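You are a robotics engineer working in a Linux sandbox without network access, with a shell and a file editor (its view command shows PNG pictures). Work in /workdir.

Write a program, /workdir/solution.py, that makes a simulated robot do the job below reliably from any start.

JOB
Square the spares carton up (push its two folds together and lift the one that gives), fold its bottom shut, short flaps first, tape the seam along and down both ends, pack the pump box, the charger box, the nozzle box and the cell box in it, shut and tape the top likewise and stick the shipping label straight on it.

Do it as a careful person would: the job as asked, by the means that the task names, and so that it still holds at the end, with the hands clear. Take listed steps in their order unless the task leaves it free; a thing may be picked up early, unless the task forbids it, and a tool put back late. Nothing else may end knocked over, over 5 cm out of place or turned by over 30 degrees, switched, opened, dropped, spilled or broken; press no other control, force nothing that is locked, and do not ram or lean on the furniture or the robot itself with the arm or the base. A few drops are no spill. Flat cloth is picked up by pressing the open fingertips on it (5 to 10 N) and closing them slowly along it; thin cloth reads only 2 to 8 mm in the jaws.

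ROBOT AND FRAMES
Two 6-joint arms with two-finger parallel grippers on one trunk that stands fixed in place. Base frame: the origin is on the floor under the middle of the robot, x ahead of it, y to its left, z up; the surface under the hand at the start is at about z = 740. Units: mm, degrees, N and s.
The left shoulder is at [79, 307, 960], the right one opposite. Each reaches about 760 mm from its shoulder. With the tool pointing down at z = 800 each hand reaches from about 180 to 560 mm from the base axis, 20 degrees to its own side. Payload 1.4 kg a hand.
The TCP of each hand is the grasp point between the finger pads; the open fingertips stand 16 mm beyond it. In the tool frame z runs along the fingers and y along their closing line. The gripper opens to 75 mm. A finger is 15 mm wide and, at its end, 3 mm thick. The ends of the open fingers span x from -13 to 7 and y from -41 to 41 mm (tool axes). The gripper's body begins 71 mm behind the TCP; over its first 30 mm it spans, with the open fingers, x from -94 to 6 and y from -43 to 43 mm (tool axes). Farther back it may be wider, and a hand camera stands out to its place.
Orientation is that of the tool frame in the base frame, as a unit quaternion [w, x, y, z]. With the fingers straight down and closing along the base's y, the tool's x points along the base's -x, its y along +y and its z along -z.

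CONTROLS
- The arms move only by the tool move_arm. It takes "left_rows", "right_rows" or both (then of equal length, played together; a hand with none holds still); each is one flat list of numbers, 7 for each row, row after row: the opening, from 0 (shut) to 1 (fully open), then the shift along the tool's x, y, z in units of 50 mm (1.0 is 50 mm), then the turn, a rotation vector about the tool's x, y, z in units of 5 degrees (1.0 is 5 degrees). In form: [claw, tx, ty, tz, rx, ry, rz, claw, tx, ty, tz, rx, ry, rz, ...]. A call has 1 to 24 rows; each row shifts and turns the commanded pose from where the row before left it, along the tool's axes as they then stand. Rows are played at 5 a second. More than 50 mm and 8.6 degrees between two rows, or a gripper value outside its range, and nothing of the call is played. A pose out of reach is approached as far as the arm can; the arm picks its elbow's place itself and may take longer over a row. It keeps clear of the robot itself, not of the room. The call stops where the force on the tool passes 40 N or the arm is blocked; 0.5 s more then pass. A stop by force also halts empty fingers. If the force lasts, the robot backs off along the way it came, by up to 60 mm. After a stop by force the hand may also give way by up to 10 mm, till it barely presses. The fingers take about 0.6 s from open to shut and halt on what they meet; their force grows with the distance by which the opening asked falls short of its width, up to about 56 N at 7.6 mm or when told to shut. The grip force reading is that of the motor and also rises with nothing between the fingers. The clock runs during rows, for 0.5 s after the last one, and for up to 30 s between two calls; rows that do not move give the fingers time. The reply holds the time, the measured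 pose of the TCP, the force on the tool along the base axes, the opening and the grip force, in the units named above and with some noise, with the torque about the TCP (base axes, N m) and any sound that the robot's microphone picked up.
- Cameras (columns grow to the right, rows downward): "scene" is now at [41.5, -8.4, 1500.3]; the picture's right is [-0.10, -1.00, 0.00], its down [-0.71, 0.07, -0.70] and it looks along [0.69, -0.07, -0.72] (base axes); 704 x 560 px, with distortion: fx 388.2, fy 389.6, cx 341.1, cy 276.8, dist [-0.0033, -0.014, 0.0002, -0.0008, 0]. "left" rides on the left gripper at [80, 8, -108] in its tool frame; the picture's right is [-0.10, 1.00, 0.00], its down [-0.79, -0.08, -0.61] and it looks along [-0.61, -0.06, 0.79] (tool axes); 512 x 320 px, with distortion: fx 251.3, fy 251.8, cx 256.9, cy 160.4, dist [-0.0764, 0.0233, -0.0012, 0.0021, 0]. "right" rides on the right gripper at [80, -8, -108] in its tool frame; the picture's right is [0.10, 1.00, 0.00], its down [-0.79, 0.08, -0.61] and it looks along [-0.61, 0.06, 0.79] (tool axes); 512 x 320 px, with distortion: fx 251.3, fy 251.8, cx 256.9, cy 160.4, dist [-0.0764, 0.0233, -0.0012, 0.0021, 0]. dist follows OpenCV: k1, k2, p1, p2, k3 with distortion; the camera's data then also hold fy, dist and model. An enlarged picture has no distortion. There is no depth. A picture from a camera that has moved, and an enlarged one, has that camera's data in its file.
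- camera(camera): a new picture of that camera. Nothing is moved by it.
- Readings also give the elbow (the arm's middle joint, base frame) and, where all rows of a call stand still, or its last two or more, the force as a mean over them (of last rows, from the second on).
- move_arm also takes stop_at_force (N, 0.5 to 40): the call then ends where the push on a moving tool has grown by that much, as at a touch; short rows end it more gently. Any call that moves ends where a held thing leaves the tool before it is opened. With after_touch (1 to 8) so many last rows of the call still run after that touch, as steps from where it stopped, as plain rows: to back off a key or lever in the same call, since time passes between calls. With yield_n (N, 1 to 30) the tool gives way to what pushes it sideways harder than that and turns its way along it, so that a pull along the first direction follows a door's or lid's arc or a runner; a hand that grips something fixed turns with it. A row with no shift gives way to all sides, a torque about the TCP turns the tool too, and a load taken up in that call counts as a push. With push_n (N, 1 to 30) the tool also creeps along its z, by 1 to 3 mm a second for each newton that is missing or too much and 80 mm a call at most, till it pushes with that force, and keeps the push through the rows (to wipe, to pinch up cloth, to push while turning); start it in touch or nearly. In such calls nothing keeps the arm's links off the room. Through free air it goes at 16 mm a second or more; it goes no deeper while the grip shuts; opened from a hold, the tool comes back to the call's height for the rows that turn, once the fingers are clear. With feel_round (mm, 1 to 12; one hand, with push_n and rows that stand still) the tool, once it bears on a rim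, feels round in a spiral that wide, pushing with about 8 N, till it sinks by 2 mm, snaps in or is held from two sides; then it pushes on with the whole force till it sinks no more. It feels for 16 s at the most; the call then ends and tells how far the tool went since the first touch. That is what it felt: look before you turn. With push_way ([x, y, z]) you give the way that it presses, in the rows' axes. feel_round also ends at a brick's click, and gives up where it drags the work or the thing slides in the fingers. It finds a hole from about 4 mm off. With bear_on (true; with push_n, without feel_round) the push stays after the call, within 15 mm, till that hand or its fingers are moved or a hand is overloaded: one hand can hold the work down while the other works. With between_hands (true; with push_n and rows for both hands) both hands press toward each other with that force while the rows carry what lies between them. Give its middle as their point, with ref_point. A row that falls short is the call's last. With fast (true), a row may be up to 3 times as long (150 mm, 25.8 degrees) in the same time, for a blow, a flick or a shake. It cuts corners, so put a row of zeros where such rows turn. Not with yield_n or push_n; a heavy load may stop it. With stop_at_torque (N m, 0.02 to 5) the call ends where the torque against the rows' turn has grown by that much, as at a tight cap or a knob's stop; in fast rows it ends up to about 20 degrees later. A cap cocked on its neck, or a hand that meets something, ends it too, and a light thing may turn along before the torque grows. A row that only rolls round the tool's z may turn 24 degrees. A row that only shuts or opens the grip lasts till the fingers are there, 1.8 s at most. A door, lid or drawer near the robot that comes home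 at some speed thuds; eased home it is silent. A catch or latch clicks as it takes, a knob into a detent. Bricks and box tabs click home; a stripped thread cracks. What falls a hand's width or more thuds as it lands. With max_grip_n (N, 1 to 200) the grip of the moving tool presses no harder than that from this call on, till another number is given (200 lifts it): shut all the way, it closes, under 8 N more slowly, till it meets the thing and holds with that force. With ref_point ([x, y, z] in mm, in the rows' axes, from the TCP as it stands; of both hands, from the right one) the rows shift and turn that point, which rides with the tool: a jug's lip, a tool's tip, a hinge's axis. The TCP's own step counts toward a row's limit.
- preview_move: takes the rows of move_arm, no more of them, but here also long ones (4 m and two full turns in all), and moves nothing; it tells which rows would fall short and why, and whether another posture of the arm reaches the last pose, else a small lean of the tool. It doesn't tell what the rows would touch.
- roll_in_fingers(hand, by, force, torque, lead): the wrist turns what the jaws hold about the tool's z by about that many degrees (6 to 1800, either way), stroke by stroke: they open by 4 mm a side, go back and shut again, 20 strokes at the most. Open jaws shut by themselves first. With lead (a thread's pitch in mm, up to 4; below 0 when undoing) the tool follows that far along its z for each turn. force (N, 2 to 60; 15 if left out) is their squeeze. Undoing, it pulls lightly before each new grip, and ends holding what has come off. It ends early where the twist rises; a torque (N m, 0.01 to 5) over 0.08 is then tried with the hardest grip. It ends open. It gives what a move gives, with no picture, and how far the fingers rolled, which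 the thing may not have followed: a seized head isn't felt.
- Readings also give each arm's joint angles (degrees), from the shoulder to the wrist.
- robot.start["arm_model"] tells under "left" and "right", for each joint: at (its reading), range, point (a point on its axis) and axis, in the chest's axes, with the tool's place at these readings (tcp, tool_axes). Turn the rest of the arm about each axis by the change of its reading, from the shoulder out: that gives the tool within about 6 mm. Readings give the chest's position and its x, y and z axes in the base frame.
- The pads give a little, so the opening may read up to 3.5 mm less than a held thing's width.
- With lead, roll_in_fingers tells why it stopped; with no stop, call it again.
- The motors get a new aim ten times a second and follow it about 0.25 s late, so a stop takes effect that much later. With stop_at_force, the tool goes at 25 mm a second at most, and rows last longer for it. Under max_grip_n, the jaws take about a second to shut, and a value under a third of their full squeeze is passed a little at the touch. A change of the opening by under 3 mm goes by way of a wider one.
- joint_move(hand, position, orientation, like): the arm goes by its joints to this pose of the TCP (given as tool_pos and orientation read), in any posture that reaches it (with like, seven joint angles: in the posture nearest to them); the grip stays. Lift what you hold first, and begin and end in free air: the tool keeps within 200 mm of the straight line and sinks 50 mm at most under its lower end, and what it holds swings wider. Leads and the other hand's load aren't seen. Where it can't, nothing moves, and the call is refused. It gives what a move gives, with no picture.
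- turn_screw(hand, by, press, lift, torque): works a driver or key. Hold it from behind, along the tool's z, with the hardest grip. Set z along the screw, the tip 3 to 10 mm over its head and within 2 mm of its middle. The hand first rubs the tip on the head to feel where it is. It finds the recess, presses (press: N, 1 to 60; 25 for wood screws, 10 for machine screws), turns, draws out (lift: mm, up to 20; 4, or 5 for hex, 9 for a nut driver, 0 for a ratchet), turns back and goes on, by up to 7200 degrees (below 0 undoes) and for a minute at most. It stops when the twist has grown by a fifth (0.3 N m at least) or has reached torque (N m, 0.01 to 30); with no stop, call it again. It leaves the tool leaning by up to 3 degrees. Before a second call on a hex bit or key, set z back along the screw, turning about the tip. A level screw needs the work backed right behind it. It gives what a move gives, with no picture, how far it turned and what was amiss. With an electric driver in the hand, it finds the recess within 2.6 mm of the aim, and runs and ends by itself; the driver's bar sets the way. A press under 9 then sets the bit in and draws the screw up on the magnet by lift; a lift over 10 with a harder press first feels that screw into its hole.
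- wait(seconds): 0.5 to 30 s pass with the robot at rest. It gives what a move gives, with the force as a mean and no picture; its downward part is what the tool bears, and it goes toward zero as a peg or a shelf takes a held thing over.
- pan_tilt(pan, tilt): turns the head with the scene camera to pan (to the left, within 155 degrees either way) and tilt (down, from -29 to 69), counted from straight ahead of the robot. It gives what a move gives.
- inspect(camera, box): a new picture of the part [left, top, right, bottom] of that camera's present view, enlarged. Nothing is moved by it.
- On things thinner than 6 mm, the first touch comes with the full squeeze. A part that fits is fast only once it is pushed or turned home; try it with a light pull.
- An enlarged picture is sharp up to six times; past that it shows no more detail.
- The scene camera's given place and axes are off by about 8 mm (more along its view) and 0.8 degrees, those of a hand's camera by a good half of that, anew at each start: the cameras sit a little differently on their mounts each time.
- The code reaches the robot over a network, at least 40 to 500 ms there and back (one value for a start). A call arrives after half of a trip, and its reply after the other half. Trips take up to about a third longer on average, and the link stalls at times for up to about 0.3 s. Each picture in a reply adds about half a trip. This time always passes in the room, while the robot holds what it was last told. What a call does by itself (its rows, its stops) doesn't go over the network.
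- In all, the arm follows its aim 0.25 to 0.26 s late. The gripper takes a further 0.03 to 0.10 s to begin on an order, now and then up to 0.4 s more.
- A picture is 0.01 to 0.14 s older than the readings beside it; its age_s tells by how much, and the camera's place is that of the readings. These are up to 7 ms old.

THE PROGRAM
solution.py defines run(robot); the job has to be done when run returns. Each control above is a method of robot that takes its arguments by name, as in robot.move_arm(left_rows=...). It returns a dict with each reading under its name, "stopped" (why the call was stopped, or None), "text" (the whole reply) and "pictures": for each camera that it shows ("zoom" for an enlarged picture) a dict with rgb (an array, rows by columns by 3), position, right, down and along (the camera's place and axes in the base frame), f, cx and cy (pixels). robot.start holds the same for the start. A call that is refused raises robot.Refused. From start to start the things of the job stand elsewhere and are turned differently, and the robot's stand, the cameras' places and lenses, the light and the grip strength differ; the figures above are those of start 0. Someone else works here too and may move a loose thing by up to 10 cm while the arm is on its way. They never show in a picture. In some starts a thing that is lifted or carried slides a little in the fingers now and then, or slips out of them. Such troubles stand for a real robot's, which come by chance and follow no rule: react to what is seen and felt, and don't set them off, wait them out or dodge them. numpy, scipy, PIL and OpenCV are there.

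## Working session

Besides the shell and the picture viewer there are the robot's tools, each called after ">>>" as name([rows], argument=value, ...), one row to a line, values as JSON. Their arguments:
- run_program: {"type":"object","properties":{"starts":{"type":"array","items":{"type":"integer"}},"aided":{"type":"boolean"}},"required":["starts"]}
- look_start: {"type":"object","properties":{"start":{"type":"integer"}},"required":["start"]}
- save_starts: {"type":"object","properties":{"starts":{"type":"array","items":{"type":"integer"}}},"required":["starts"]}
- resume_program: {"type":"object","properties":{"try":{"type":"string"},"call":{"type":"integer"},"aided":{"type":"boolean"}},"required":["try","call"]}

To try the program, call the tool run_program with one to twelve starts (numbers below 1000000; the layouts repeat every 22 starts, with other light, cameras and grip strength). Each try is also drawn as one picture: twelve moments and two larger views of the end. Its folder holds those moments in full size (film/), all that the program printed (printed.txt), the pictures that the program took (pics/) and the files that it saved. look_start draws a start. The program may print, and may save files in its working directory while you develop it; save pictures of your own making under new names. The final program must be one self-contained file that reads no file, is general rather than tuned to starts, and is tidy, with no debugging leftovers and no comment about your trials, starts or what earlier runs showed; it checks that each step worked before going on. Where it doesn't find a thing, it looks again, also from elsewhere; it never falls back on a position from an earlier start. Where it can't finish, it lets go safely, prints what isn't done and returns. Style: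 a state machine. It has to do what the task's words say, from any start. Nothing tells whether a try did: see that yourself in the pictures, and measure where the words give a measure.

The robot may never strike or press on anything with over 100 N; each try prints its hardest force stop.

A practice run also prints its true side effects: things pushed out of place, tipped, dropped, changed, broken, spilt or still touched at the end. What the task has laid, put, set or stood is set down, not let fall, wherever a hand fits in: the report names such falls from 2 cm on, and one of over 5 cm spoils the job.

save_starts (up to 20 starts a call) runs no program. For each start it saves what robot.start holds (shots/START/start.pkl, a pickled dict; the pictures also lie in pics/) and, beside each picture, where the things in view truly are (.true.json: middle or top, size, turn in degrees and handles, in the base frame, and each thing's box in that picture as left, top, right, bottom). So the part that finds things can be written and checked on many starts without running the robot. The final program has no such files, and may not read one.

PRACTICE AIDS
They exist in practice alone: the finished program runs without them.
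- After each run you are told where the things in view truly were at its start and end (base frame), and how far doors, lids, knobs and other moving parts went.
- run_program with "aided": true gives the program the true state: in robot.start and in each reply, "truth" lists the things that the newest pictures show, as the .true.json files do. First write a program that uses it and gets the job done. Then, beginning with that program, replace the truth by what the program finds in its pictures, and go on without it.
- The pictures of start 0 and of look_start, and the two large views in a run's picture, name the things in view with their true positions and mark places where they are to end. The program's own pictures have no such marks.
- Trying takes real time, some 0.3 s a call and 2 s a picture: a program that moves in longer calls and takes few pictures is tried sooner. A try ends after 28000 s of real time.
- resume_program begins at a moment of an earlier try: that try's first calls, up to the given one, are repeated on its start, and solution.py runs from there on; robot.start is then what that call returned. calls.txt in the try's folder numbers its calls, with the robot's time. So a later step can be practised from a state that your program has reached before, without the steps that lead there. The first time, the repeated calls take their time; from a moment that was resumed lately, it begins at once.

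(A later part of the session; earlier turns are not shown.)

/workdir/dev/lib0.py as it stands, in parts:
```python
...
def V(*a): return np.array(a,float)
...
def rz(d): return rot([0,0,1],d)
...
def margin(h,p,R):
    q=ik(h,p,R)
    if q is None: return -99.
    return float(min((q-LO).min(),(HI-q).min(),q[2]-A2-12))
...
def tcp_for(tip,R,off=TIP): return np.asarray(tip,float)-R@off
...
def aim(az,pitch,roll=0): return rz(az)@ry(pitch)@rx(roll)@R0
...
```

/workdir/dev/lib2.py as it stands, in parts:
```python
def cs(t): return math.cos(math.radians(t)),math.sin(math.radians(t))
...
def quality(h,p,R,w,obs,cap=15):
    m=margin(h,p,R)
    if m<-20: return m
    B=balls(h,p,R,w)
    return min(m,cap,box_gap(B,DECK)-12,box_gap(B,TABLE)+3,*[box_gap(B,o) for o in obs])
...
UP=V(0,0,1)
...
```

```bash
cd /workdir; ls; ls dev; cat dev/mk.sh; cat dev/lib0.py
```

```text
__pycache__
dev
pics
runs
shots
solution.py
start0
e1.py
e2.py
e3.py
e4.py
e5.py
e6.py
e7.py
k0.py
lib0.py
lib1.py
lib2.py
mk.sh
mont.py
t1.py
t2.py
t3.py
t4.py
t5.py
t6.py
t7.py
#!/bin/bash
cd /workdir/dev; cat lib0.py "$@" > ../solution.py; python3 -m py_compile ../solution.py
import math, pickle
import cv2
import numpy as np
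from scipy.spatial.transform import Rotation as Rot
np.set_printoptions(precision=1,suppress=True,linewidth=170)
SIDE={'left':1,'right':-1}
LO=np.array([-148,-88,2,-88,2,-118.]);HI=np.array([173,118,175,88,178,118.])
R0=np.array([[0,0,1],[0,1,0],[-1,0,0.]])
DOWN=np.diag([-1.,1,-1])
def V(*a): return np.array(a,float)
def unit(v): return np.asarray(v,float)/np.linalg.norm(v)
def rot(axis,deg): return Rot.from_rotvec(unit(axis)*math.radians(deg)).as_matrix()
def rx(d): return rot([1,0,0],d)
def ry(d): return rot([0,1,0],d)
def rz(d): return rot([0,0,1],d)
def R_of(q): return Rot.from_quat([q[1],q[2],q[3],q[0]]).as_matrix()
def q_of(R):
    q=Rot.from_matrix(R).as_quat();return [float(q[3]),float(q[0]),float(q[1]),float(q[2])]
def rv(R): return np.degrees(Rot.from_matrix(R).as_rotvec())
def from_rv(v): return Rot.from_rotvec(np.radians(v)).as_matrix()
def frame(z,x=None,y=None):
    z=unit(z)
    if x is not None:
        x=np.asarray(x,float);x=unit(x-z*(x@z));return np.c_[x,np.cross(z,x),z]
    y=np.asarray(y,float);y=unit(y-z*(y@z));return np.c_[np.cross(y,z),y,z]
L1=264.;L2=math.hypot(245,60);A2=math.degrees(math.atan2(60,245))
def fk(h,q,pts=False):
    s=-SIDE[h]
    R=rz(s*q[0]);p=V(60,300*SIDE[h],960)+R@V(20,0,0);P=[p]
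    R=R@ry(q[1]);p=p+R@V(0,0,264);P.append(p)
    R=R@ry(q[2]-90);p=p+R@V(245,0,60);P.append(p)
    R=R@ry(q[3]);p=p+R@V(74,0,0);P.append(p)
    R=R@rz(-s*(q[4]-90))@rx(s*q[5]);p=p+R@V(166.3,0,-44);P.append(p)
    return (p,R@R0,np.array(P)) if pts else (p,R@R0)
def ik(h,p,R):
    s=-SIDE[h]
    w=p-166.3*R[:,2]-44*R[:,0]-V(60,300*SIDE[h],960)
    a=math.degrees(math.atan2(w[1],w[0]))
    M=rz(-a)@R@R0.T
    psi=math.degrees(math.asin(max(-1,min(1,M[1,0]))))
    phi=math.degrees(math.atan2(-M[2,0],M[0,0]))
    rho=math.degrees(math.atan2(-M[1,2],M[1,1]))
    r=math.hypot(w[0],w[1])-20-74*math.cos(math.radians(phi));z=w[2]+74*math.sin(math.radians(phi))
    d=math.hypot(r,z)
    if d>L1+L2-0.5 or d<30: return None
    q2=math.degrees(math.atan2(r,z)-math.acos((L1*L1+d*d-L2*L2)/(2*L1*d)))
    q3=180-math.degrees(math.acos((L1*L1+L2*L2-d*d)/(2*L1*L2)))+A2
    q4=(phi-q2-(q3-90)+180)%360-180
    return V(s*a,q2,q3,q4,90-s*psi,s*rho)
def margin(h,p,R):
    q=ik(h,p,R)
    if q is None: return -99.
    return float(min((q-LO).min(),(HI-q).min(),q[2]-A2-12))
class Cam:
    def __init__(s,d):
        s.rgb=d.get('rgb');s.p=np.array(d['position'],float)
        M=np.c_[d['right'],d['down'],d['along']];u,_,vt=np.linalg.svd(M);s.R=u@vt
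        s.K=np.array([[d['f'],0,d['cx']],[0,d.get('fy',d['f']),d['cy']],[0,0,1.]]);s.dist=np.array(d.get('dist',[0]*5),float)
    def px(s,P):
        c=(np.atleast_2d(P)-s.p)@s.R
        return cv2.projectPoints(c.astype(float),np.zeros(3),np.zeros(3),s.K,s.dist)[0].reshape(-1,2)
    def ray(s,uv):
        n=cv2.undistortPoints(np.array(uv,float).reshape(-1,1,2),s.K,s.dist).reshape(-1,2)
        return np.c_[n,np.ones(len(n))]@s.R.T
    def at(s,uv,z):
        d=s.ray(uv);return s.p+d*((z-s.p[2])/d[:,2])[:,None]
def load_cam(path):
    import json
    d=json.load(open(path+'.json'));d['rgb']=cv2.imread(path+'.png')[:,:,::-1].copy();return Cam(d)
RESUME=None
class Bot:
    def __init__(s,robot,cmd=None,claw=None):
        s.r=robot;s.last=robot.start;s.log=[]
        s.cmd=cmd or {h:s.pose(h) for h in SIDE}
        s.claw=claw or {h:(1.0 if s.last[h+'_grip_width']>70 else 0.0) for h in SIDE}
        s.truth={};s.n=0;s.states={}
        if RESUME:
            d=pickle.load(open(f'/workdir/runs/{RESUME[0]}/log.pkl','rb'));s.n=RESUME[1]
            s.states={k:v for k,v in d['states'].items() if k<=s.n};s.cmd,s.claw=(dict(x) for x in s.states[max(s.states)]);s.truth=d['truth']
        s.n-=1
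        s.note(robot.start)
    def note(s,r):
        s.n+=1
        if 'left_tool_pos' in r: s.last=r
        if 'truth' in r:
            T=r['truth'];T=T['things'] if isinstance(T,dict) else T
            for t in T: s.truth[t['name']]=t
        s.log.append({k:v for k,v in r.items() if k not in('pictures',)})
        return r
    def pose(s,h): return np.array(s.last[h+'_tool_pos'],float),R_of(s.last[h+'_orientation'])
    def q(s,h): return np.delete(np.array(s.last[h+'_joint angles'],float),2)
    def force(s,h): return np.array(s.last[h+'_contact_force'])
    def show(s,tag='',hands=SIDE):
        for h in hands:
            p,R=s.pose(h);c,C=s.cmd[h]
            print(f"{tag} t{s.last['t']} {h[0]} p",p,'e',p-c,rv(R@C.T),'F',s.force(h),'w',s.last[h+'_grip_width'],s.last['stopped'] or '')
        for k,v in s.last.items():
            if 'reach' in k or 'sound' in k or 'heard' in k: print('   ',k,v)
    def rows(s,h,path):
        p,R=s.cmd[h];out=[]
        for P,Q,c in path:
            out.append([float(c),*map(float,R.T@(P-p)/50),*map(float,rv(R.T@Q)/5)]);p,R=P,Q
        return out
    def play(s,paths,**kw):
        n=len(next(iter(paths.values())))
        for h,pt in paths.items():
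            m=min(margin(h,P,Q) for P,Q,c in pt)
            if m<0: print('  !! margin',h,round(m,1),pt[-1][0])
        for i in range(0,n,24):
            a={h+'_rows':sum(s.rows(h,pt[i:i+24]),[]) for h,pt in paths.items()}
            r=s.note(s.r.move_arm(**a,**kw))
            for h,pt in paths.items():
                P,Q,c=pt[i:i+24][-1];s.cmd[h]=(P,Q);s.claw[h]=c
                if r['stopped'] or 'out of reach' in r['text']: s.cmd[h]=s.pose(h)
            s.states[s.n]=(dict(s.cmd),dict(s.claw));s.save()
            if 'out of reach' in r['text']: print('  !!',[l for l in r['text'].split('\n') if 'out of reach' in l]);break
            if r['stopped']: print('  !! stopped',r['stopped']);break
        return r
    def line(s,h,p=None,R=None,claw=None,n=None,step=30,turn=7):
        a,A=s.cmd[h];p=a if p is None else np.asarray(p,float);R=A if R is None else R
        w=rv(R@A.T);c=s.claw[h] if claw is None else claw
        n=n or max(1,math.ceil(np.linalg.norm(p-a)/step),math.ceil(np.linalg.norm(w)/turn))
        return [(a+(p-a)*k/n,from_rv(w*k/n)@A,c) for k in range(1,n+1)]
    def go(s,h,p=None,R=None,claw=None,step=30,turn=7,hold=2,**kw):
        pt=s.line(h,p,R,claw,step=step,turn=turn)
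        return s.play({h:pt+[pt[-1]]*hold},**kw)
    def go2(s,L,Rr,step=30,turn=7,hold=2,**kw):
        n=max(len(s.line('left',*L,step=step,turn=turn)),len(s.line('right',*Rr,step=step,turn=turn)))
        a=s.line('left',*L,n=n);b=s.line('right',*Rr,n=n)
        return s.play({'left':a+[a[-1]]*hold,'right':b+[b[-1]]*hold},**kw)
    def jpath(s,h,p,R,claw=None,dq=5):
        q0=ik(h,*s.cmd[h]);q1=ik(h,np.asarray(p,float),R);c=s.claw[h] if claw is None else claw
        n=max(1,math.ceil(np.abs(q1-q0).max()/dq))
        while True:
            pt=[(*fk(h,q0+(q1-q0)*k/n),c) for k in range(1,n+1)]
            rows=np.array(s.rows(h,pt))
            if np.linalg.norm(rows[:,1:4],axis=1).max()<0.9 and np.linalg.norm(rows[:,4:],axis=1).max()<1.65: return pt
            n+=1
    def jgo2(s,L,Rr,hold=2):
        a=s.jpath('left',*L);c=s.jpath('right',*Rr);n=max(len(a),len(c))+hold
        return s.play({'left':a+[a[-1]]*(n-len(a)),'right':c+[c[-1]]*(n-len(c))})
    def tips(s,tag=''):
        print(f'#{s.n}',tag,' | '.join(f"{h[0]} {s.pose(h)[0]+s.pose(h)[1]@TIP} e{s.pose(h)[0]-s.cmd[h][0]} F{s.force(h)}" for h in SIDE))
    def jgo(s,h,p,R,claw=None,hold=2):
        pt=s.jpath(h,p,R,claw);return s.play({h:pt+[pt[-1]]*hold})
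    def cam(s,name): return Cam(s.note(s.r.camera(camera=name))['pictures'][name])
    def zoom(s,name,box): return Cam(s.note(s.r.inspect(camera=name,box=[int(b) for b in box]))['pictures']['zoom'])
    def head(s,pan,tilt): return s.note(s.r.pan_tilt(pan=float(pan),tilt=float(tilt)))
    def wait(s,t): return s.note(s.r.wait(seconds=t))
    def save(s): pickle.dump(dict(log=s.log,n0=RESUME[1] if RESUME else 0,states=s.states,truth=s.truth),open('log.pkl','wb'))
def look_pose(h,eye,target,up=-12):
    """tool pose whose camera stands at eye and sees target in the upper picture"""
    sy=SIDE[h];cp=V(80,8*sy,-108);al=unit([-0.61,-0.06*sy,0.79]);dn=unit([-0.79,-0.08*sy,-0.61])
    v=unit(al+dn*math.tan(math.radians(up)));d=unit(np.asarray(target,float)-eye)
    A=frame(v,y=[0,1,0]);best=None
    for k in range(0,360,10):
        B=frame(d,x=[0.3,0.2,0.9])@rz(k);R=B@A.T;p=eye-R@cp
        m=min(margin(h,p,R),30)+min(p[2]-830,0)*0.5
        if best is None or m>best[0]: best=(m,p,R)
    return best
TIP=V(-1,0,16)
def tcp_for(tip,R,off=TIP): return np.asarray(tip,float)-R@off
def tr(b,tag=''):
    t=b.truth;c=t.get('spares carton',{})
    print(f'#{b.n}',tag,c.get('centre'),c.get('yaw'),c.get('tilt'),' '.join(f"{''.join(w[0] for w in k.split()[2:])}{'' if 'front' not in k else ''}={v['now']:g}" for k,v in sorted(t.items()) if 'now' in v and (abs(v['now'])>0.9)))
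def aim(az,pitch,roll=0): return rz(az)@ry(pitch)@rx(roll)@R0
def at(h,tip,R,claw=None): return (tcp_for(tip,R),R,claw)
def jac(h,q):
    p,R=fk(h,q);J=np.zeros((6,6))
    for i in range(6):
        d=np.zeros(6);d[i]=1e-3;P,Q=fk(h,q+d);J[:3,i]=(P-p)/math.radians(1e-3)/1000;J[3:,i]=rv(Q@R.T)/1e-3
    return J

KJ=V(80,80,80,10,10,10)
def ff(h,tip,R,F,claw=None,off=TIP,M=(0,0,0)):
    """command that leaves the point off at tip while it pushes with F"""
    p=tcp_for(tip,R,off);q=ik(h,p,R);F=np.asarray(F,float)
    W=np.r_[F,np.cross(R@off/1000,F)+M]
    return (*fk(h,q+np.degrees(jac(h,q).T@W/KJ)),claw)
def glide(b,goals,n=4,hold=2,**kw):
    P={}
    for h,g in goals.items(): P[h]=b.line(h,*g,n=max([n]+[len(b.line(k,*v)) for k,v in goals.items()]))
    return b.play({h:p+[p[-1]]*hold for h,p in P.items()},**kw)
def wrench(b,h,off=TIP):
    """force that the hand exerts at the point off, from the joints' give"""
    q=ik(h,*b.pose(h));tau=KJ*np.radians(ik(h,*b.cmd[h])-q);J=jac(h,q);r=b.pose(h)[1]@off/1000
    Jp=J[:3]+np.cross(J[3:].T,r).T;w=1/V(.4,.4,.4,.06,.06,.06)
    return np.linalg.lstsq(Jp.T*w[:,None],tau*w,rcond=None)[0]
def tip(b,h,off=TIP): p,R=b.pose(h);return p+R@off
def ortho(c,z,x0=100,x1=950,y0=-850,y1=400,s=1.0):
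    xs=np.arange(x1,x0,-s);ys=np.arange(y1,y0,-s);X,Y=np.meshgrid(xs,ys,indexing='ij')
    u=c.px(np.c_[X.ravel(),Y.ravel(),np.full(X.size,z)]).astype(np.float32).reshape(*X.shape,2)
    return cv2.remap(c.rgb,u[...,0],u[...,1],cv2.INTER_LINEAR)
```

```bash
cd /workdir; cat dev/lib1.py; cat dev/lib2.py; ls runs; ls -t dev/e*.py | head -3
```

```text
def grasp(flip,a,s=-60,d=-6):
    z=V(math.sin(math.radians(a)),0,-math.cos(math.radians(a)));R=frame(z,y=[0,-1 if flip else 1,0]);return V(s,-17,d),R
ROLLER=V(141,-50,0);ROLL=V(32,7.5,0)
def gun_frame(sig,t):
    u=V(math.cos(math.radians(sig)),math.sin(math.radians(sig)),0);gx=-V(0,0,1)*math.cos(math.radians(t))-u*math.sin(math.radians(t));gy=-u*math.cos(math.radians(t))+V(0,0,1)*math.sin(math.radians(t))
    return np.c_[gx,gy,np.cross(gx,gy)]
def on_gun(c,G,g): return c+G@g[0],G@g[1]
def zoom_at(b,P,w=130,cam=None):
    c=cam or b.cam('scene');u=c.px(P)[0];h=w*560/704
    x0=min(max(u[0]-w/2,0),704-w);y0=min(max(u[1]-h/2,0),560-h)
    b.zoom('scene',[x0,y0,x0+w,y0+h]);return c
def push(h,p,R,loads,claw=None):
    """command that leaves the tool at p,R while it exerts the forces of loads (point, force)"""
    q=ik(h,p,R);W=np.zeros(6)
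    for P,F in loads: W+=np.r_[F,np.cross((P-p)/1000,F)]
    return (*fk(h,q+np.degrees(jac(h,q).T@W/KJ)),claw)
COM=V(25,0,-3)
def gun_cmd(g,roller,G,F=(0,0,0)):
    c=roller-G@ROLLER;p,R=on_gun(c,G,g)
    return push('right',p,R,[(c+G@COM,V(0,0,4.8)),(roller,np.asarray(F,float))],0)
def gun_now(b,g):
    p,R=b.pose('right');G=R@g[1].T;return p+G@(ROLLER-g[0]),G
def gun_force(b,g):
    ro,G=gun_now(b,g);p,R=b.pose('right');q=ik('right',p,R);J=jac('right',q)
    tau=KJ*np.radians(ik('right',*b.cmd['right'])-q)-J.T@np.r_[0,0,4.8,np.cross((ro+G@(COM-ROLLER)-p)/1000,V(0,0,4.8))]
    Jp=J[:3]+np.cross(J[3:].T,(ro-p)/1000).T;w=1/V(.4,.4,.4,.06,.06,.06)
    return np.linalg.lstsq(Jp.T*w[:,None],tau*w,rcond=None)[0]
def gshow(b,g,tag=''):
    ro,G=gun_now(b,g);t=b.truth.get('red tape gun',{})
    print(f'#{b.n}',tag,'roller',ro,'gx',G[:,0]*10,'gz',G[:,2]*10,'F',gun_force(b,g),'c',ro-G@ROLLER,'true',t.get('centre'),t.get('tilt'),[ (k,v) for k,v in b.last.items() if 'sound' in k or 'heard' in k])
def cs(t): return math.cos(math.radians(t)),math.sin(math.radians(t))
def seg(a,b,n,r0,r1=None):
    t=np.linspace(0,1,n)[:,None];return np.c_[V(*a)*(1-t)+V(*b)*t,np.linspace(r0,r0 if r1 is None else r1,n)]
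def hand_balls(h,w):
    """spheres (x,y,z,r) in the tool frame; the last 14 mm of the fingers are left out"""
    B=[]
    for s in (-1,1):
        for a,c in (((6,2),(6,-58)),((-19,2),(-65,-45)),((-65,-45),(-90,-58)),((-6,2),(-44,-58))):
            for out in (0,1):
                y=lambda z:s*(w/2+out*(3+(16-z)*0.31))
                B.append(seg((a[0],y(a[1]),a[1]),(c[0],y(c[1]),c[1]),4,0))
        for x in (-4,-30,-58,-84):
            for z in (-68,-91): B.append([[x,s*35,z,10],[x,0,z,10]])
    B+=[seg((-44,0,-110),(-44,0,-166),3,34),seg((0,0,-118),(60,8*SIDE[h],-118),4,7),[[82,8*SIDE[h],-116,18]]]
    return np.vstack(B)
_HB={}
def balls(h,p,R,w):
    k=(h,round(w))
    if k not in _HB: _HB[k]=hand_balls(h,w)
    B=_HB[k];q=ik(h,p,R);P=fk(h,q,True)[2]
    return np.vstack([np.c_[B[:,:3]@R.T+p,B[:,3]],seg(P[3],P[2],3,36),seg(P[2],P[1],6,40,45)])
def box_gap(B,box):
    c,R,half=box;d=np.abs((B[:,:3]-c)@R)-half
    return float((np.linalg.norm(np.maximum(d,0),axis=1)+np.minimum(d.max(1),0)-B[:,3]).min())
def pair_gap(A,B): return float((np.linalg.norm(A[:,None,:3]-B[None,:,:3],axis=2)-A[:,None,3]-B[None,:,3]).min())
I3=np.eye(3)
DECK=(V(-100,0,600),I3,V(260,440,293));TABLE=(V(600,0,700),I3,V(420,1200,40))
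def quality(h,p,R,w,obs,cap=15):
    m=margin(h,p,R)
    if m<-20: return m
    B=balls(h,p,R,w)
    return min(m,cap,box_gap(B,DECK)-12,box_gap(B,TABLE)+3,*[box_gap(B,o) for o in obs])
def carton_now(b):
    """centre and axes (bottom->top, towards left end, third) from the truth"""
    t=b.truth;g=lambda n:V(*t['spares carton'+n]['centre'])
    return g,t
def pinch_R(a,lean=65): return ry(a)@frame(V(math.cos(math.radians(lean)),-math.sin(math.radians(lean)),0),y=[0,0,1])
def tr2(b,tag=''):
    t=b.truth;g=lambda n:V(*t['spares carton '+n]['centre']) if 'spares carton '+n in t else V(0,0,0)
    f=t['spares carton'];print(f'#{b.n}',tag,'front',f['centre'],f['yaw'],f['tilt'],'L',g('left wall'),'R',g('right wall'),' '.join(f"{''.join(w[0] for w in k.split()[2:])}={v['now']:g}" for k,v in sorted(t.items()) if 'now' in v and abs(v['now'])>1.5))
def sync(b,h,p=None,R=None):
    if p is None: p,R=b.pose(h)
    q=ik(h,p,R);r=b.note(b.r.joint_move(hand=h,position=[float(v) for v in p],orientation=q_of(R),like=[float(v) for v in np.insert(q,2,0)]))
    b.cmd[h]=(p,R);b.states[b.n]=(dict(b.cmd),dict(b.claw));b.show('sync',[h])
def blend(A,B,t): return from_rv(rv(B@A.T)*min(1,max(0,t)))@A
UP=V(0,0,1)
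def fold(b,h,H,d,Rf,steps,M,rf=lambda phi:60,offf=lambda phi:7,claw=0,show=True):
    for phi in steps:
        c,s=cs(phi);u=d*s+UP*c;n=d*c-UP*s;r=rf(phi)
        F=n*M/r*1000*min(1,max(0,phi)/25)
        glide(b,{h:ff(h,H+u*r-n*offf(phi),Rf(phi),F,claw)},n=3,hold=1)
        if show: print(tip(b,h),wrench(b,h),end='');tr2(b,phi)
002_start1
004_start0
005_start0
006_start0
007_start0
008_start0
009_start0
010_start18
011_start18
012_start18
013_start18
014_start18
015_start18
016_start18
017_start18
018_start18
019_start18
020_start18
021_start18
022_start18
023_start18
024_start18
025_start18
026_start18
dev/e7.py
dev/e6.py
dev/e5.py
```

```bash
cd /workdir; cat dev/e4.py; echo ------; cat dev/e5.py; echo ------; cat dev/e6.py; echo -----; cat dev/e7.py; echo ----; cat runs/026_start18/printed.txt | tail -60; tail -30 runs/026_start18/calls.txt | cut -c1-150
```

```text
RESUME=('015_start18',29)
RL=frame([0.3,-0.45,-0.85],y=[0,1,0]);RR=frame([0.2,0.55,-0.85],y=[0,1,0])
def cs(t): return math.cos(math.radians(t)),math.sin(math.radians(t))
def run(robot):
    b=Bot(robot)
    X=398;yl=61-80;yr=-349-80
    b.go('right',*at('right',[X,-400,900],RR,0))
    b.go('left',*at('left',[X,yl,743],RL,0),step=10);tr(b)
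    A=lambda p:aim(-65,p,90)
    print(ik('left',tcp_for([X,yl,745],A(32)),A(32)),ik('left',tcp_for([X,yl,790],A(15)),A(15)))
    b.go('left',*at('left',[X,yl+15,830],RL,0));b.jgo('left',*at('left',[X,yl+15,830],A(35),0));b.go('left',*at('left',[X,yl,746],A(35),0));tr(b)
    def arc(t,r=158): return V(X,yr+170-r*math.cos(math.radians(t)),744+r*math.sin(math.radians(t)))
    b.go('right',*at('right',arc(30,200),RR,0));b.go('right',*at('right',arc(20,165),RR,0))
    def sweep(a,c): b.play({'right':[at('right',arc(t),RR,0) for t in list(np.linspace(a,c,int(abs(a-c)/4)+1))+[c]*3]});print(wrench(b,'right'),end='');tr(b,c)
    sweep(20,60);sweep(60,90);sweep(90,100);b.cam('scene');sweep(100,110)
    for t,z,p in ((118,765,25),(126,785,15),(134,800,12),(142,810,12)):
        glide(b,{'left':at('left',[X,yl,z],A(p),0),'right':at('right',arc(t),RR,0)},n=5,hold=3);print(wrench(b,'right'),end='');tr(b,t)
    b.cam('scene')
    sweep(142,50);b.wait(5);tr(b)
    b.cam('scene')
    b.save()
------
RESUME=('021_start18',50)
def run(robot):
    b=Bot(robot)
    C=V(425,-150,829);Y=rz(9);RR=aim(60,35,50);w=0.65
    def cmds(C,Y,a,F,gap=0):
        n=Y[:,1]
        return {'left':ff('left',C+n*(122+gap),Y@pinch_R(35+a),-F*n,w),'right':ff('right',C-n*(122+gap),RR,F*n,0)}
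    b.go('left',b.cmd['left'][0]+V(0,30,70))
    c=cmds(C+V(0,0,60),Y,0,0,50);b.jgo2(c['left'],c['right'])
    glide(b,cmds(C,Y,0,0,20));glide(b,cmds(C,Y,0,7),n=6);b.tips();tr2(b);b.cam('scene')
    for a in (0,15,30,45,60,75,90):
        c,s=cs(a);C=V(400,-150,740+137*s+87*c+25);Y=rz(9*(1-a/90))
        glide(b,cmds(C,Y,a,7),n=4);print(wrench(b,'left'),wrench(b,'right'),end='');tr2(b,a)
    b.cam('scene')
    glide(b,cmds(C-V(0,0,30),Y,90,7),n=6);tr2(b)
    glide(b,cmds(C-V(0,0,30),Y,90,0,30),n=6);b.cam('scene');tr2(b)
    b.save()
------
RESUME=('023_start18',69)
def run(robot):
    b=Bot(robot)
    H=V(422,-273,923);R0_=frame([0.3,0.65,-0.7],x=[0,1,0]);R1=frame([0.3,0.0,-0.94],x=[0,1,0])
    R0_=frame([0.3,0.75,-0.6],x=[0,1,0])
    R=lambda phi:blend(R0_,R1,(phi-20)/90)
    print(ik('right',tcp_for(H,R0_),R0_))
    def on(phi,r=62,off=8): c,s=cs(phi);return H+V(0,r*s-off*c,r*c+off*s)
    b.go('right',b.cmd['right'][0]+V(0,-30,100));b.jgo('right',*at('right',on(0,off=30),R(0),0))
    for phi in (0,8,16,24,32,45,60,75,90,105,120,135,145):
        glide(b,{'right':at('right',on(phi,r=62 if phi<80 else 52),R(phi),0)},n=3);print(tip(b,'right'),wrench(b,'right'),end='');tr2(b,phi)
        if phi in(16,135): c=b.cam('scene');zoom_at(b,H,160,c)
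    b.go('right',*at('right',H+V(0,40,100),R(145),0));b.wait(3);tr2(b)
    b.cam('scene')
    b.save()
-----
RESUME=('025_start18',90)
def run(robot):
    b=Bot(robot)
    Y=rz(4);ex,ey=Y[:,0],Y[:,1];C=V(419,-157,923)
    R1=frame([0.2,0.0,-0.94],x=[0,1,0])
    fold(b,'right',C-ey*121+ex*12,ey,lambda p:R1,(60,90,120,135,145),0.22,lambda p:55);b.wait(5);tr2(b)
    b.go('right',*at('right',C-ey*90+UP*90,R1,0));tr2(b)
    RS=aim(60,35,50)
    b.jgo('right',*at('right',C-ey*170+UP*40,RS,0));b.go('right',*at('right',C-ey*150-UP*20,RS,0));b.go('right',*at('right',C-ey*124-UP*20,RS,0),step=8)
    A=frame([0.3,-0.75,-0.6],x=[0,-1,0]);B=frame([0.25,-0.05,-0.94],x=[0,-1,0])
    b.go('left',b.cmd['left'][0]+V(0,40,90));b.jgo('left',*at('left',C+ey*155+UP*62,A,0))
    fold(b,'left',C+ey*121+ex*8,-ey,lambda p:blend(A,B,(p-20)/90),(0,15,30,45,60,75,90,105,120,135,145),0.22,lambda p:62 if p<80 else 55);b.wait(5);tr2(b)
    b.go('left',*at('left',C+ey*90+UP*120,B,0));b.wait(3);b.cam('scene');tr2(b)
    b.save()
----
[ 428.3 -224.2  949. ] [ 0.1  0.1 -0.6]#91 60 front [332.0, -163.0, 876.0] -85.0 90 L [408. -36. 876.] R [ 431. -278.  876.] bw=91.7 ftf=2.3 lw=88.3 rbf=70.8 rw=88.3
[ 428.5 -221.1  924.5] [ 0.7 -0.4 -2.7]#92 90 front [333.0, -163.0, 876.0] -85.0 90 L [408. -36. 876.] R [ 431. -278.  876.] bw=91.7 ftf=2.3 lw=88.3 rbf=93.4 rw=88.3
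[ 430.8 -231.   898.4] [ 1.  -0.8 -3.4]#93 120 front [334.0, -163.0, 876.0] -85.0 90 L [409. -36. 876.] R [ 432. -278.  876.] bw=91.7 ftf=2.3 lw=88.3 rbf=124.3 rw=88.3
[ 432.9 -239.7  888.3] [ 1.4 -1.  -3.9]#94 135 front [335.0, -164.0, 876.0] -84.0 90 L [410. -37. 876.] R [ 433. -280.  876.] bw=91.7 ftf=2.3 lw=88.3 rbf=137.6 rw=88.3
[ 436.7 -247.2  880.7] [ 0.6 -1.5 -2.5]#95 145 front [336.0, -177.0, 876.0] -84.0 90 L [411. -51. 876.] R [ 435. -293.  876.] bw=92.6 ftf=2.3 lw=87.4 rbf=138.4 rw=87.4
#96  front [336.0, -177.0, 876.0] -84.0 90 L [411. -51. 876.] R [ 435. -293.  876.] bw=92.6 ftf=2.3 lw=87.4 rbf=138.5 rw=87.4
#97  front [335.0, -194.0, 876.0] -85.0 90 L [412. -68. 876.] R [ 431. -311.  876.] bw=92.3 lw=87.7 rbf=83 rw=87.7
  !! margin left -0.8 [412.9 -17.5 995.2]
[417.3 -25.9 985.9] [ 1.8 -3.1 -1.1]#105 0 front [347.0, -161.0, 876.0] -85.0 90 L [422. -35. 876.] R [ 445. -278.  876.] bw=92.4 ftf=-2.4 lw=87.6 rbf=83 rw=87.6
  !! margin left -2.6 [410.7 -37.8 995.1]
  !! ['left hand out of reach, approached as far as the arm can: row 1 (row 1: joint 6 at its end (1 is at the shoulder); short by 8.0 mm and 1.0 degrees)']
[417.3 -25.8 986.1] [0. 0. 0.]#106 15 front [347.0, -161.0, 876.0] -85.0 90 L [422. -35. 876.] R [ 445. -278.  876.] bw=92.4 ftf=-2.4 lw=87.6 rbf=83 rw=87.6
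  !! margin left -3.8 [408.3 -55.1 984.9]
  !! ['left hand out of reach, approached as far as the arm can: row 2 (row 2: joint 6 at its end (1 is at the shoulder); short by 16.0 mm and 2.0 degrees)']
[418.3 -36.5 983.9] [0. 0. 0.]#107 30 front [347.0, -161.0, 876.0] -85.0 90 L [422. -35. 876.] R [ 445. -278.  876.] bw=92.4 ftf=-2.4 lbf=3.9 lw=87.6 rbf=83 rw=87.6
  !! margin left -5.6 [408.1 -67.9 971.7]
  !! ['left hand out of reach, approached as far as the arm can: row 1 (row 1: joint 6 at its end (1 is at the shoulder); short by 10.0 mm and 2.0 degrees)']
[418.8 -41.8 982.8] [0. 0. 0.]#108 45 front [347.0, -161.0, 876.0] -85.0 90 L [422. -35. 876.] R [ 445. -278.  876.] bw=92.4 ftf=-2.4 lbf=8.6 lw=87.6 rbf=83 rw=87.6
  !! margin left -7.9 [408.1 -77.3 956. ]
  !! ['left hand out of reach, approached as far as the arm can: row 1 (row 1: joint 6 at its end (1 is at the shoulder); short by 11.0 mm and 3.0 degrees)']
[419.9 -46.3 981.3] [0. 0. 0.]#109 60 front [347.0, -161.0, 876.0] -85.0 90 L [422. -35. 876.] R [ 445. -278.  876.] bw=92.3 ftf=-2.4 lbf=13.1 lw=87.7 rbf=83 rw=87.7
  !! margin left -10.6 [408.4 -82.7 939.3]
  !! ['left hand out of reach, approached as far as the arm can: row 1 (row 1: joint 6 at its end (1 is at the shoulder); short by 10.0 mm and 3.0 degrees)']
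[420.6 -51.5 979.7] [0. 0. 0.]#110 75 front [347.0, -161.0, 876.0] -85.0 90 L [423. -35. 876.] R [ 445. -278.  876.] bw=92.1 ftf=-2.4 lbf=18.3 lw=87.9 rbf=83 rw=87.9
  !! margin left -12.9 [407.3 -75.8 920.4]
  !! ['left hand out of reach, approached as far as the arm can: row 1 (row 1: joint 6 at its end (1 is at the shoulder); short by 9.0 mm and 3.0 degrees)']
[422.  -54.8 976.1] [0. 0. 0.]#111 90 front [347.0, -161.0, 876.0] -85.0 90 L [423. -35. 876.] R [ 445. -278.  876.] bw=92.1 ftf=-2.4 lbf=22.6 lw=87.9 rbf=83 rw=87.9
  !! margin left -16.2 [408.4 -73.3 907.3]
  !! ['left hand out of reach, approached as far as the arm can: row 1 (row 1: joint 6 at its end (1 is at the shoulder); short by 8.0 mm and 3.0 degrees)']
[423.6 -56.4 972.6] [0. 0. 0.]#112 105 front [347.0, -161.0, 876.0] -85.0 90 L [423. -35. 876.] R [ 445. -278.  876.] bw=92.1 ftf=-2.4 lbf=25.6 lw=87.9 rbf=83 rw=87.9
  !! margin left -17.0 [408.6 -65.1 894.4]
  !! ['left hand out of reach, approached as far as the arm can: row 1 (row 1: joint 6 at its end (1 is at the shoulder); short by 8.0 mm and 4.0 degrees)']
[425.  -57.  968.2] [0. 0. 0.]#113 120 front [347.0, -161.0, 876.0] -85.0 90 L [423. -35. 876.] R [ 445. -277.  876.] bw=92.1 ftf=-2.4 lbf=28.8 lw=87.9 rbf=83 rw=87.9
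  !! margin left -16.5 [408.5 -53.7 883.2]
  !! ['left hand out of reach, approached as far as the arm can: row 1 (row 1: joint 6 at its end (1 is at the shoulder); short by 8.0 mm and 3.0 degrees)']
[426.4 -56.6 962.7] [0. 0. 0.]#114 135 front [347.0, -161.0, 876.0] -85.0 90 L [423. -35. 876.] R [ 445. -277.  876.] bw=92.1 ftf=-2.4 lbf=31.9 lw=87.9 rbf=83 rw=87.9
  !! margin left -16.0 [408.7 -45.5 877.7]
  !! ['left hand out of reach, approached as far as the arm can: row 1 (row 1: joint 6 at its end (1 is at the shoulder); short by 9.0 mm and 3.0 degrees)']
[427.5 -55.4 958.3] [0. 0. 0.]#115 145 front [347.0, -161.0, 876.0] -85.0 90 L [423. -35. 876.] R [ 445. -277.  876.] bw=92.1 ftf=-2.4 lbf=34 lw=87.9 rbf=83 rw=87.9
#116  front [347.0, -161.0, 876.0] -85.0 90 L [423. -35. 876.] R [ 445. -277.  876.] bw=92.1 ftf=-2.4 lbf=34 lw=87.9 rbf=82.9 rw=87.9
  !! margin left -99.0 [ 408.6  -67.4 1058.5]
  !! ['left hand out of reach, approached as far as the arm can: row 1 (row 1: joint 6 at its end (1 is at the shoulder); short by 19.0 mm and 6.0 degrees)']
#119  front [347.0, -161.0, 876.0] -85.0 90 L [423. -35. 876.] R [ 445. -277.  876.] bw=92.1 ftf=-2.3 lbf=32.9 lw=87.9 rbf=82.9 rw=87.9
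90 222.3 s wait
91 223.7 s move_arm
92 225.1 s move_arm
93 226.4 s move_arm
94 227.8 s move_arm
95 229.2 s move_arm
96 234.8 s wait
97 236.8 s move_arm
98 242.1 s move_arm
99 243.3 s move_arm
100 244.9 s move_arm
101 246.7 s move_arm
102 248.5 s move_arm
103 253.8 s move_arm
104 256.6 s move_arm
105 258.0 s move_arm
106 258.8 s move_arm
107 259.8 s move_arm
108 260.6 s move_arm
109 261.4 s move_arm
110 262.1 s move_arm
111 262.9 s move_arm
112 263.7 s move_arm
113 264.5 s move_arm
114 265.3 s move_arm
115 266.1 s move_arm
116 271.6 s wait
117 272.4 s move_arm
118 276.0 s wait
119 276.1 s camera
```

View /workdir/start0/pics/000_scene.png

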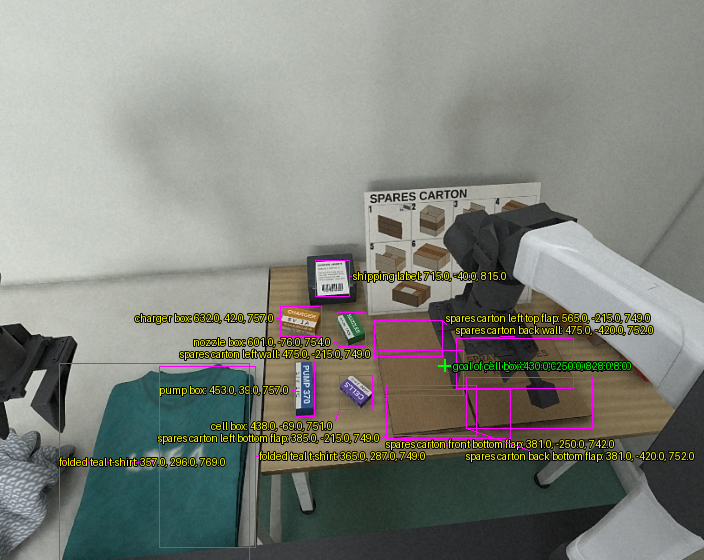

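```bash
cd /workdir/dev; cat > t8.py <<'E'
exec(open('lib0.py').read());exec(open('lib1.py').read());exec(open('lib2.py').read())
Y=rz(5);ex,ey=Y[:,0],Y[:,1];C=V(434,-156,923)
def flapbox(H,d,phi,half,L=86):
    c,s=cs(phi);u=d*s+UP*c;n=d*c-UP*s;return (H+u*L/2,np.c_[u,n,np.cross(u,n)],V(L/2,1.5,half))
BODY=(C-UP*93,Y,V(87,122,90))
def scan(h,H,d,phis,obs,half,r=62,off=7,w=0,fixed=None):
    for phi in phis:
        c,s=cs(phi);u=d*s+UP*c;n=d*c-UP*s;t=H+u*r-n*off;out=[]
        for az in range(-130,131,10):
            for pit in range(10,111,10):
                for ro in range(-120,121,20):
                    R=aim(az,pit,ro);p=tcp_for(t,R)
                    if margin(h,p,R)<5: continue
                    out.append((round(quality(h,p,R,w,obs+[flapbox(H,d,phi,half)],cap=30),1),az,pit,ro))
        out.sort(reverse=True);print(h,phi,out[:6])
near=flapbox(C-ex*85+UP*4,ex,0,120);far=flapbox(C+ex*85+UP*4,-ex,0,120)
print('left short');scan('left',C+ey*121,-ey,(0,45,90,135),[near,far],83)
print('far, right');scan('right',C+ex*85+UP*4-ey*60,-ex,(0,20,45,70,90),[near,BODY],120,r=72)
print('near, left');scan('left',C-ex*85+UP*4+ey*40,ex,(0,20,45,70,90),[BODY],120,r=72)
E
time python3 t8.py
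```

```text
left short
left 0 [(17.7, -90, 10, -120), (17.6, -80, 10, -60), (17.6, -90, 10, 60), (17.5, -80, 10, -80), (17.5, -90, 10, 80), (17.3, -80, 10, -100)]
left 45 [(18.6, -80, 50, -60), (18.6, -80, 40, -40), (18.6, -80, 40, -120), (18.6, -90, 40, 40), (18.5, -80, 40, 40), (18.5, -80, 40, -20)]
left 90 [(15.8, -30, 70, -80), (15.3, -20, 70, -60), (15.3, -30, 70, -60), (15.1, -40, 70, -100), (14.9, -40, 70, -60), (14.1, -40, 60, 0)]
left 135 [(6.7, -20, 70, 60), (6.6, -30, 70, 40), (6.5, -20, 70, 40), (5.8, -40, 70, 40), (5.4, -60, 70, 20), (5.3, -20, 70, 20)]
far, right
right 0 [(3.5, 40, 60, 40), (3.5, 10, 10, -20), (3.5, 10, 10, -40), (3.5, 0, 10, 40), (3.5, 0, 10, 20), (3.5, -30, 60, -40)]
right 20 [(2.6, -30, 40, -40), (2.2, 10, 50, 0), (2.2, 0, 50, 0), (2.1, -20, 40, -40), (2.0, 20, 50, 20), (2.0, -10, 50, -20)]
right 45 [(8.0, 60, 80, -60), (8.0, 50, 80, 120), (8.0, 50, 80, -60), (8.0, 40, 80, 120), (8.0, 40, 80, -60), (8.0, -30, 80, 60)]
right 70 [(14.4, 50, 80, 120), (14.4, 50, 80, -60), (14.4, -130, 100, 120), (14.4, -130, 100, -60), (14.1, 60, 80, -40), (14.0, 70, 80, -40)]
right 90 [(18.1, 50, 80, 0), (18.1, 40, 80, 0), (18.1, 30, 80, 0), (18.1, 20, 80, 0), (18.1, 10, 80, 0), (18.1, 0, 80, 0)]
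near, left
left 0 [(16.5, -10, 10, 120), (16.3, -10, 10, 40), (16.3, -10, 10, 20), (15.9, 0, 10, -60), (15.9, -10, 10, 100), (15.8, 0, 20, 80)]
left 20 [(18.8, 10, 20, 0), (18.8, 0, 20, 100), (18.8, 0, 20, 80), (18.8, 0, 20, 0), (18.7, 10, 20, -20), (18.7, 0, 20, 120)]
left 45 [(18.6, 0, 40, 120), (18.5, 10, 40, -20), (18.5, 0, 40, 20), (18.5, 0, 40, -40), (18.4, 0, 40, 100), (18.3, 0, 40, 0)]
left 70 [(17.6, -10, 60, -60), (17.4, -10, 60, 120), (17.3, -10, 60, -40), (17.1, -20, 60, 120), (16.9, -20, 60, -40), (16.8, -20, 60, -60)]
left 90 [(15.8, 130, 110, 100), (15.8, 130, 110, -100), (15.8, 120, 110, -100), (15.8, 110, 110, -100), (15.8, -30, 70, -80), (15.8, -40, 70, -80)]
real	0m11.206s
user	0m10.880s
sys	0m0.139s
```

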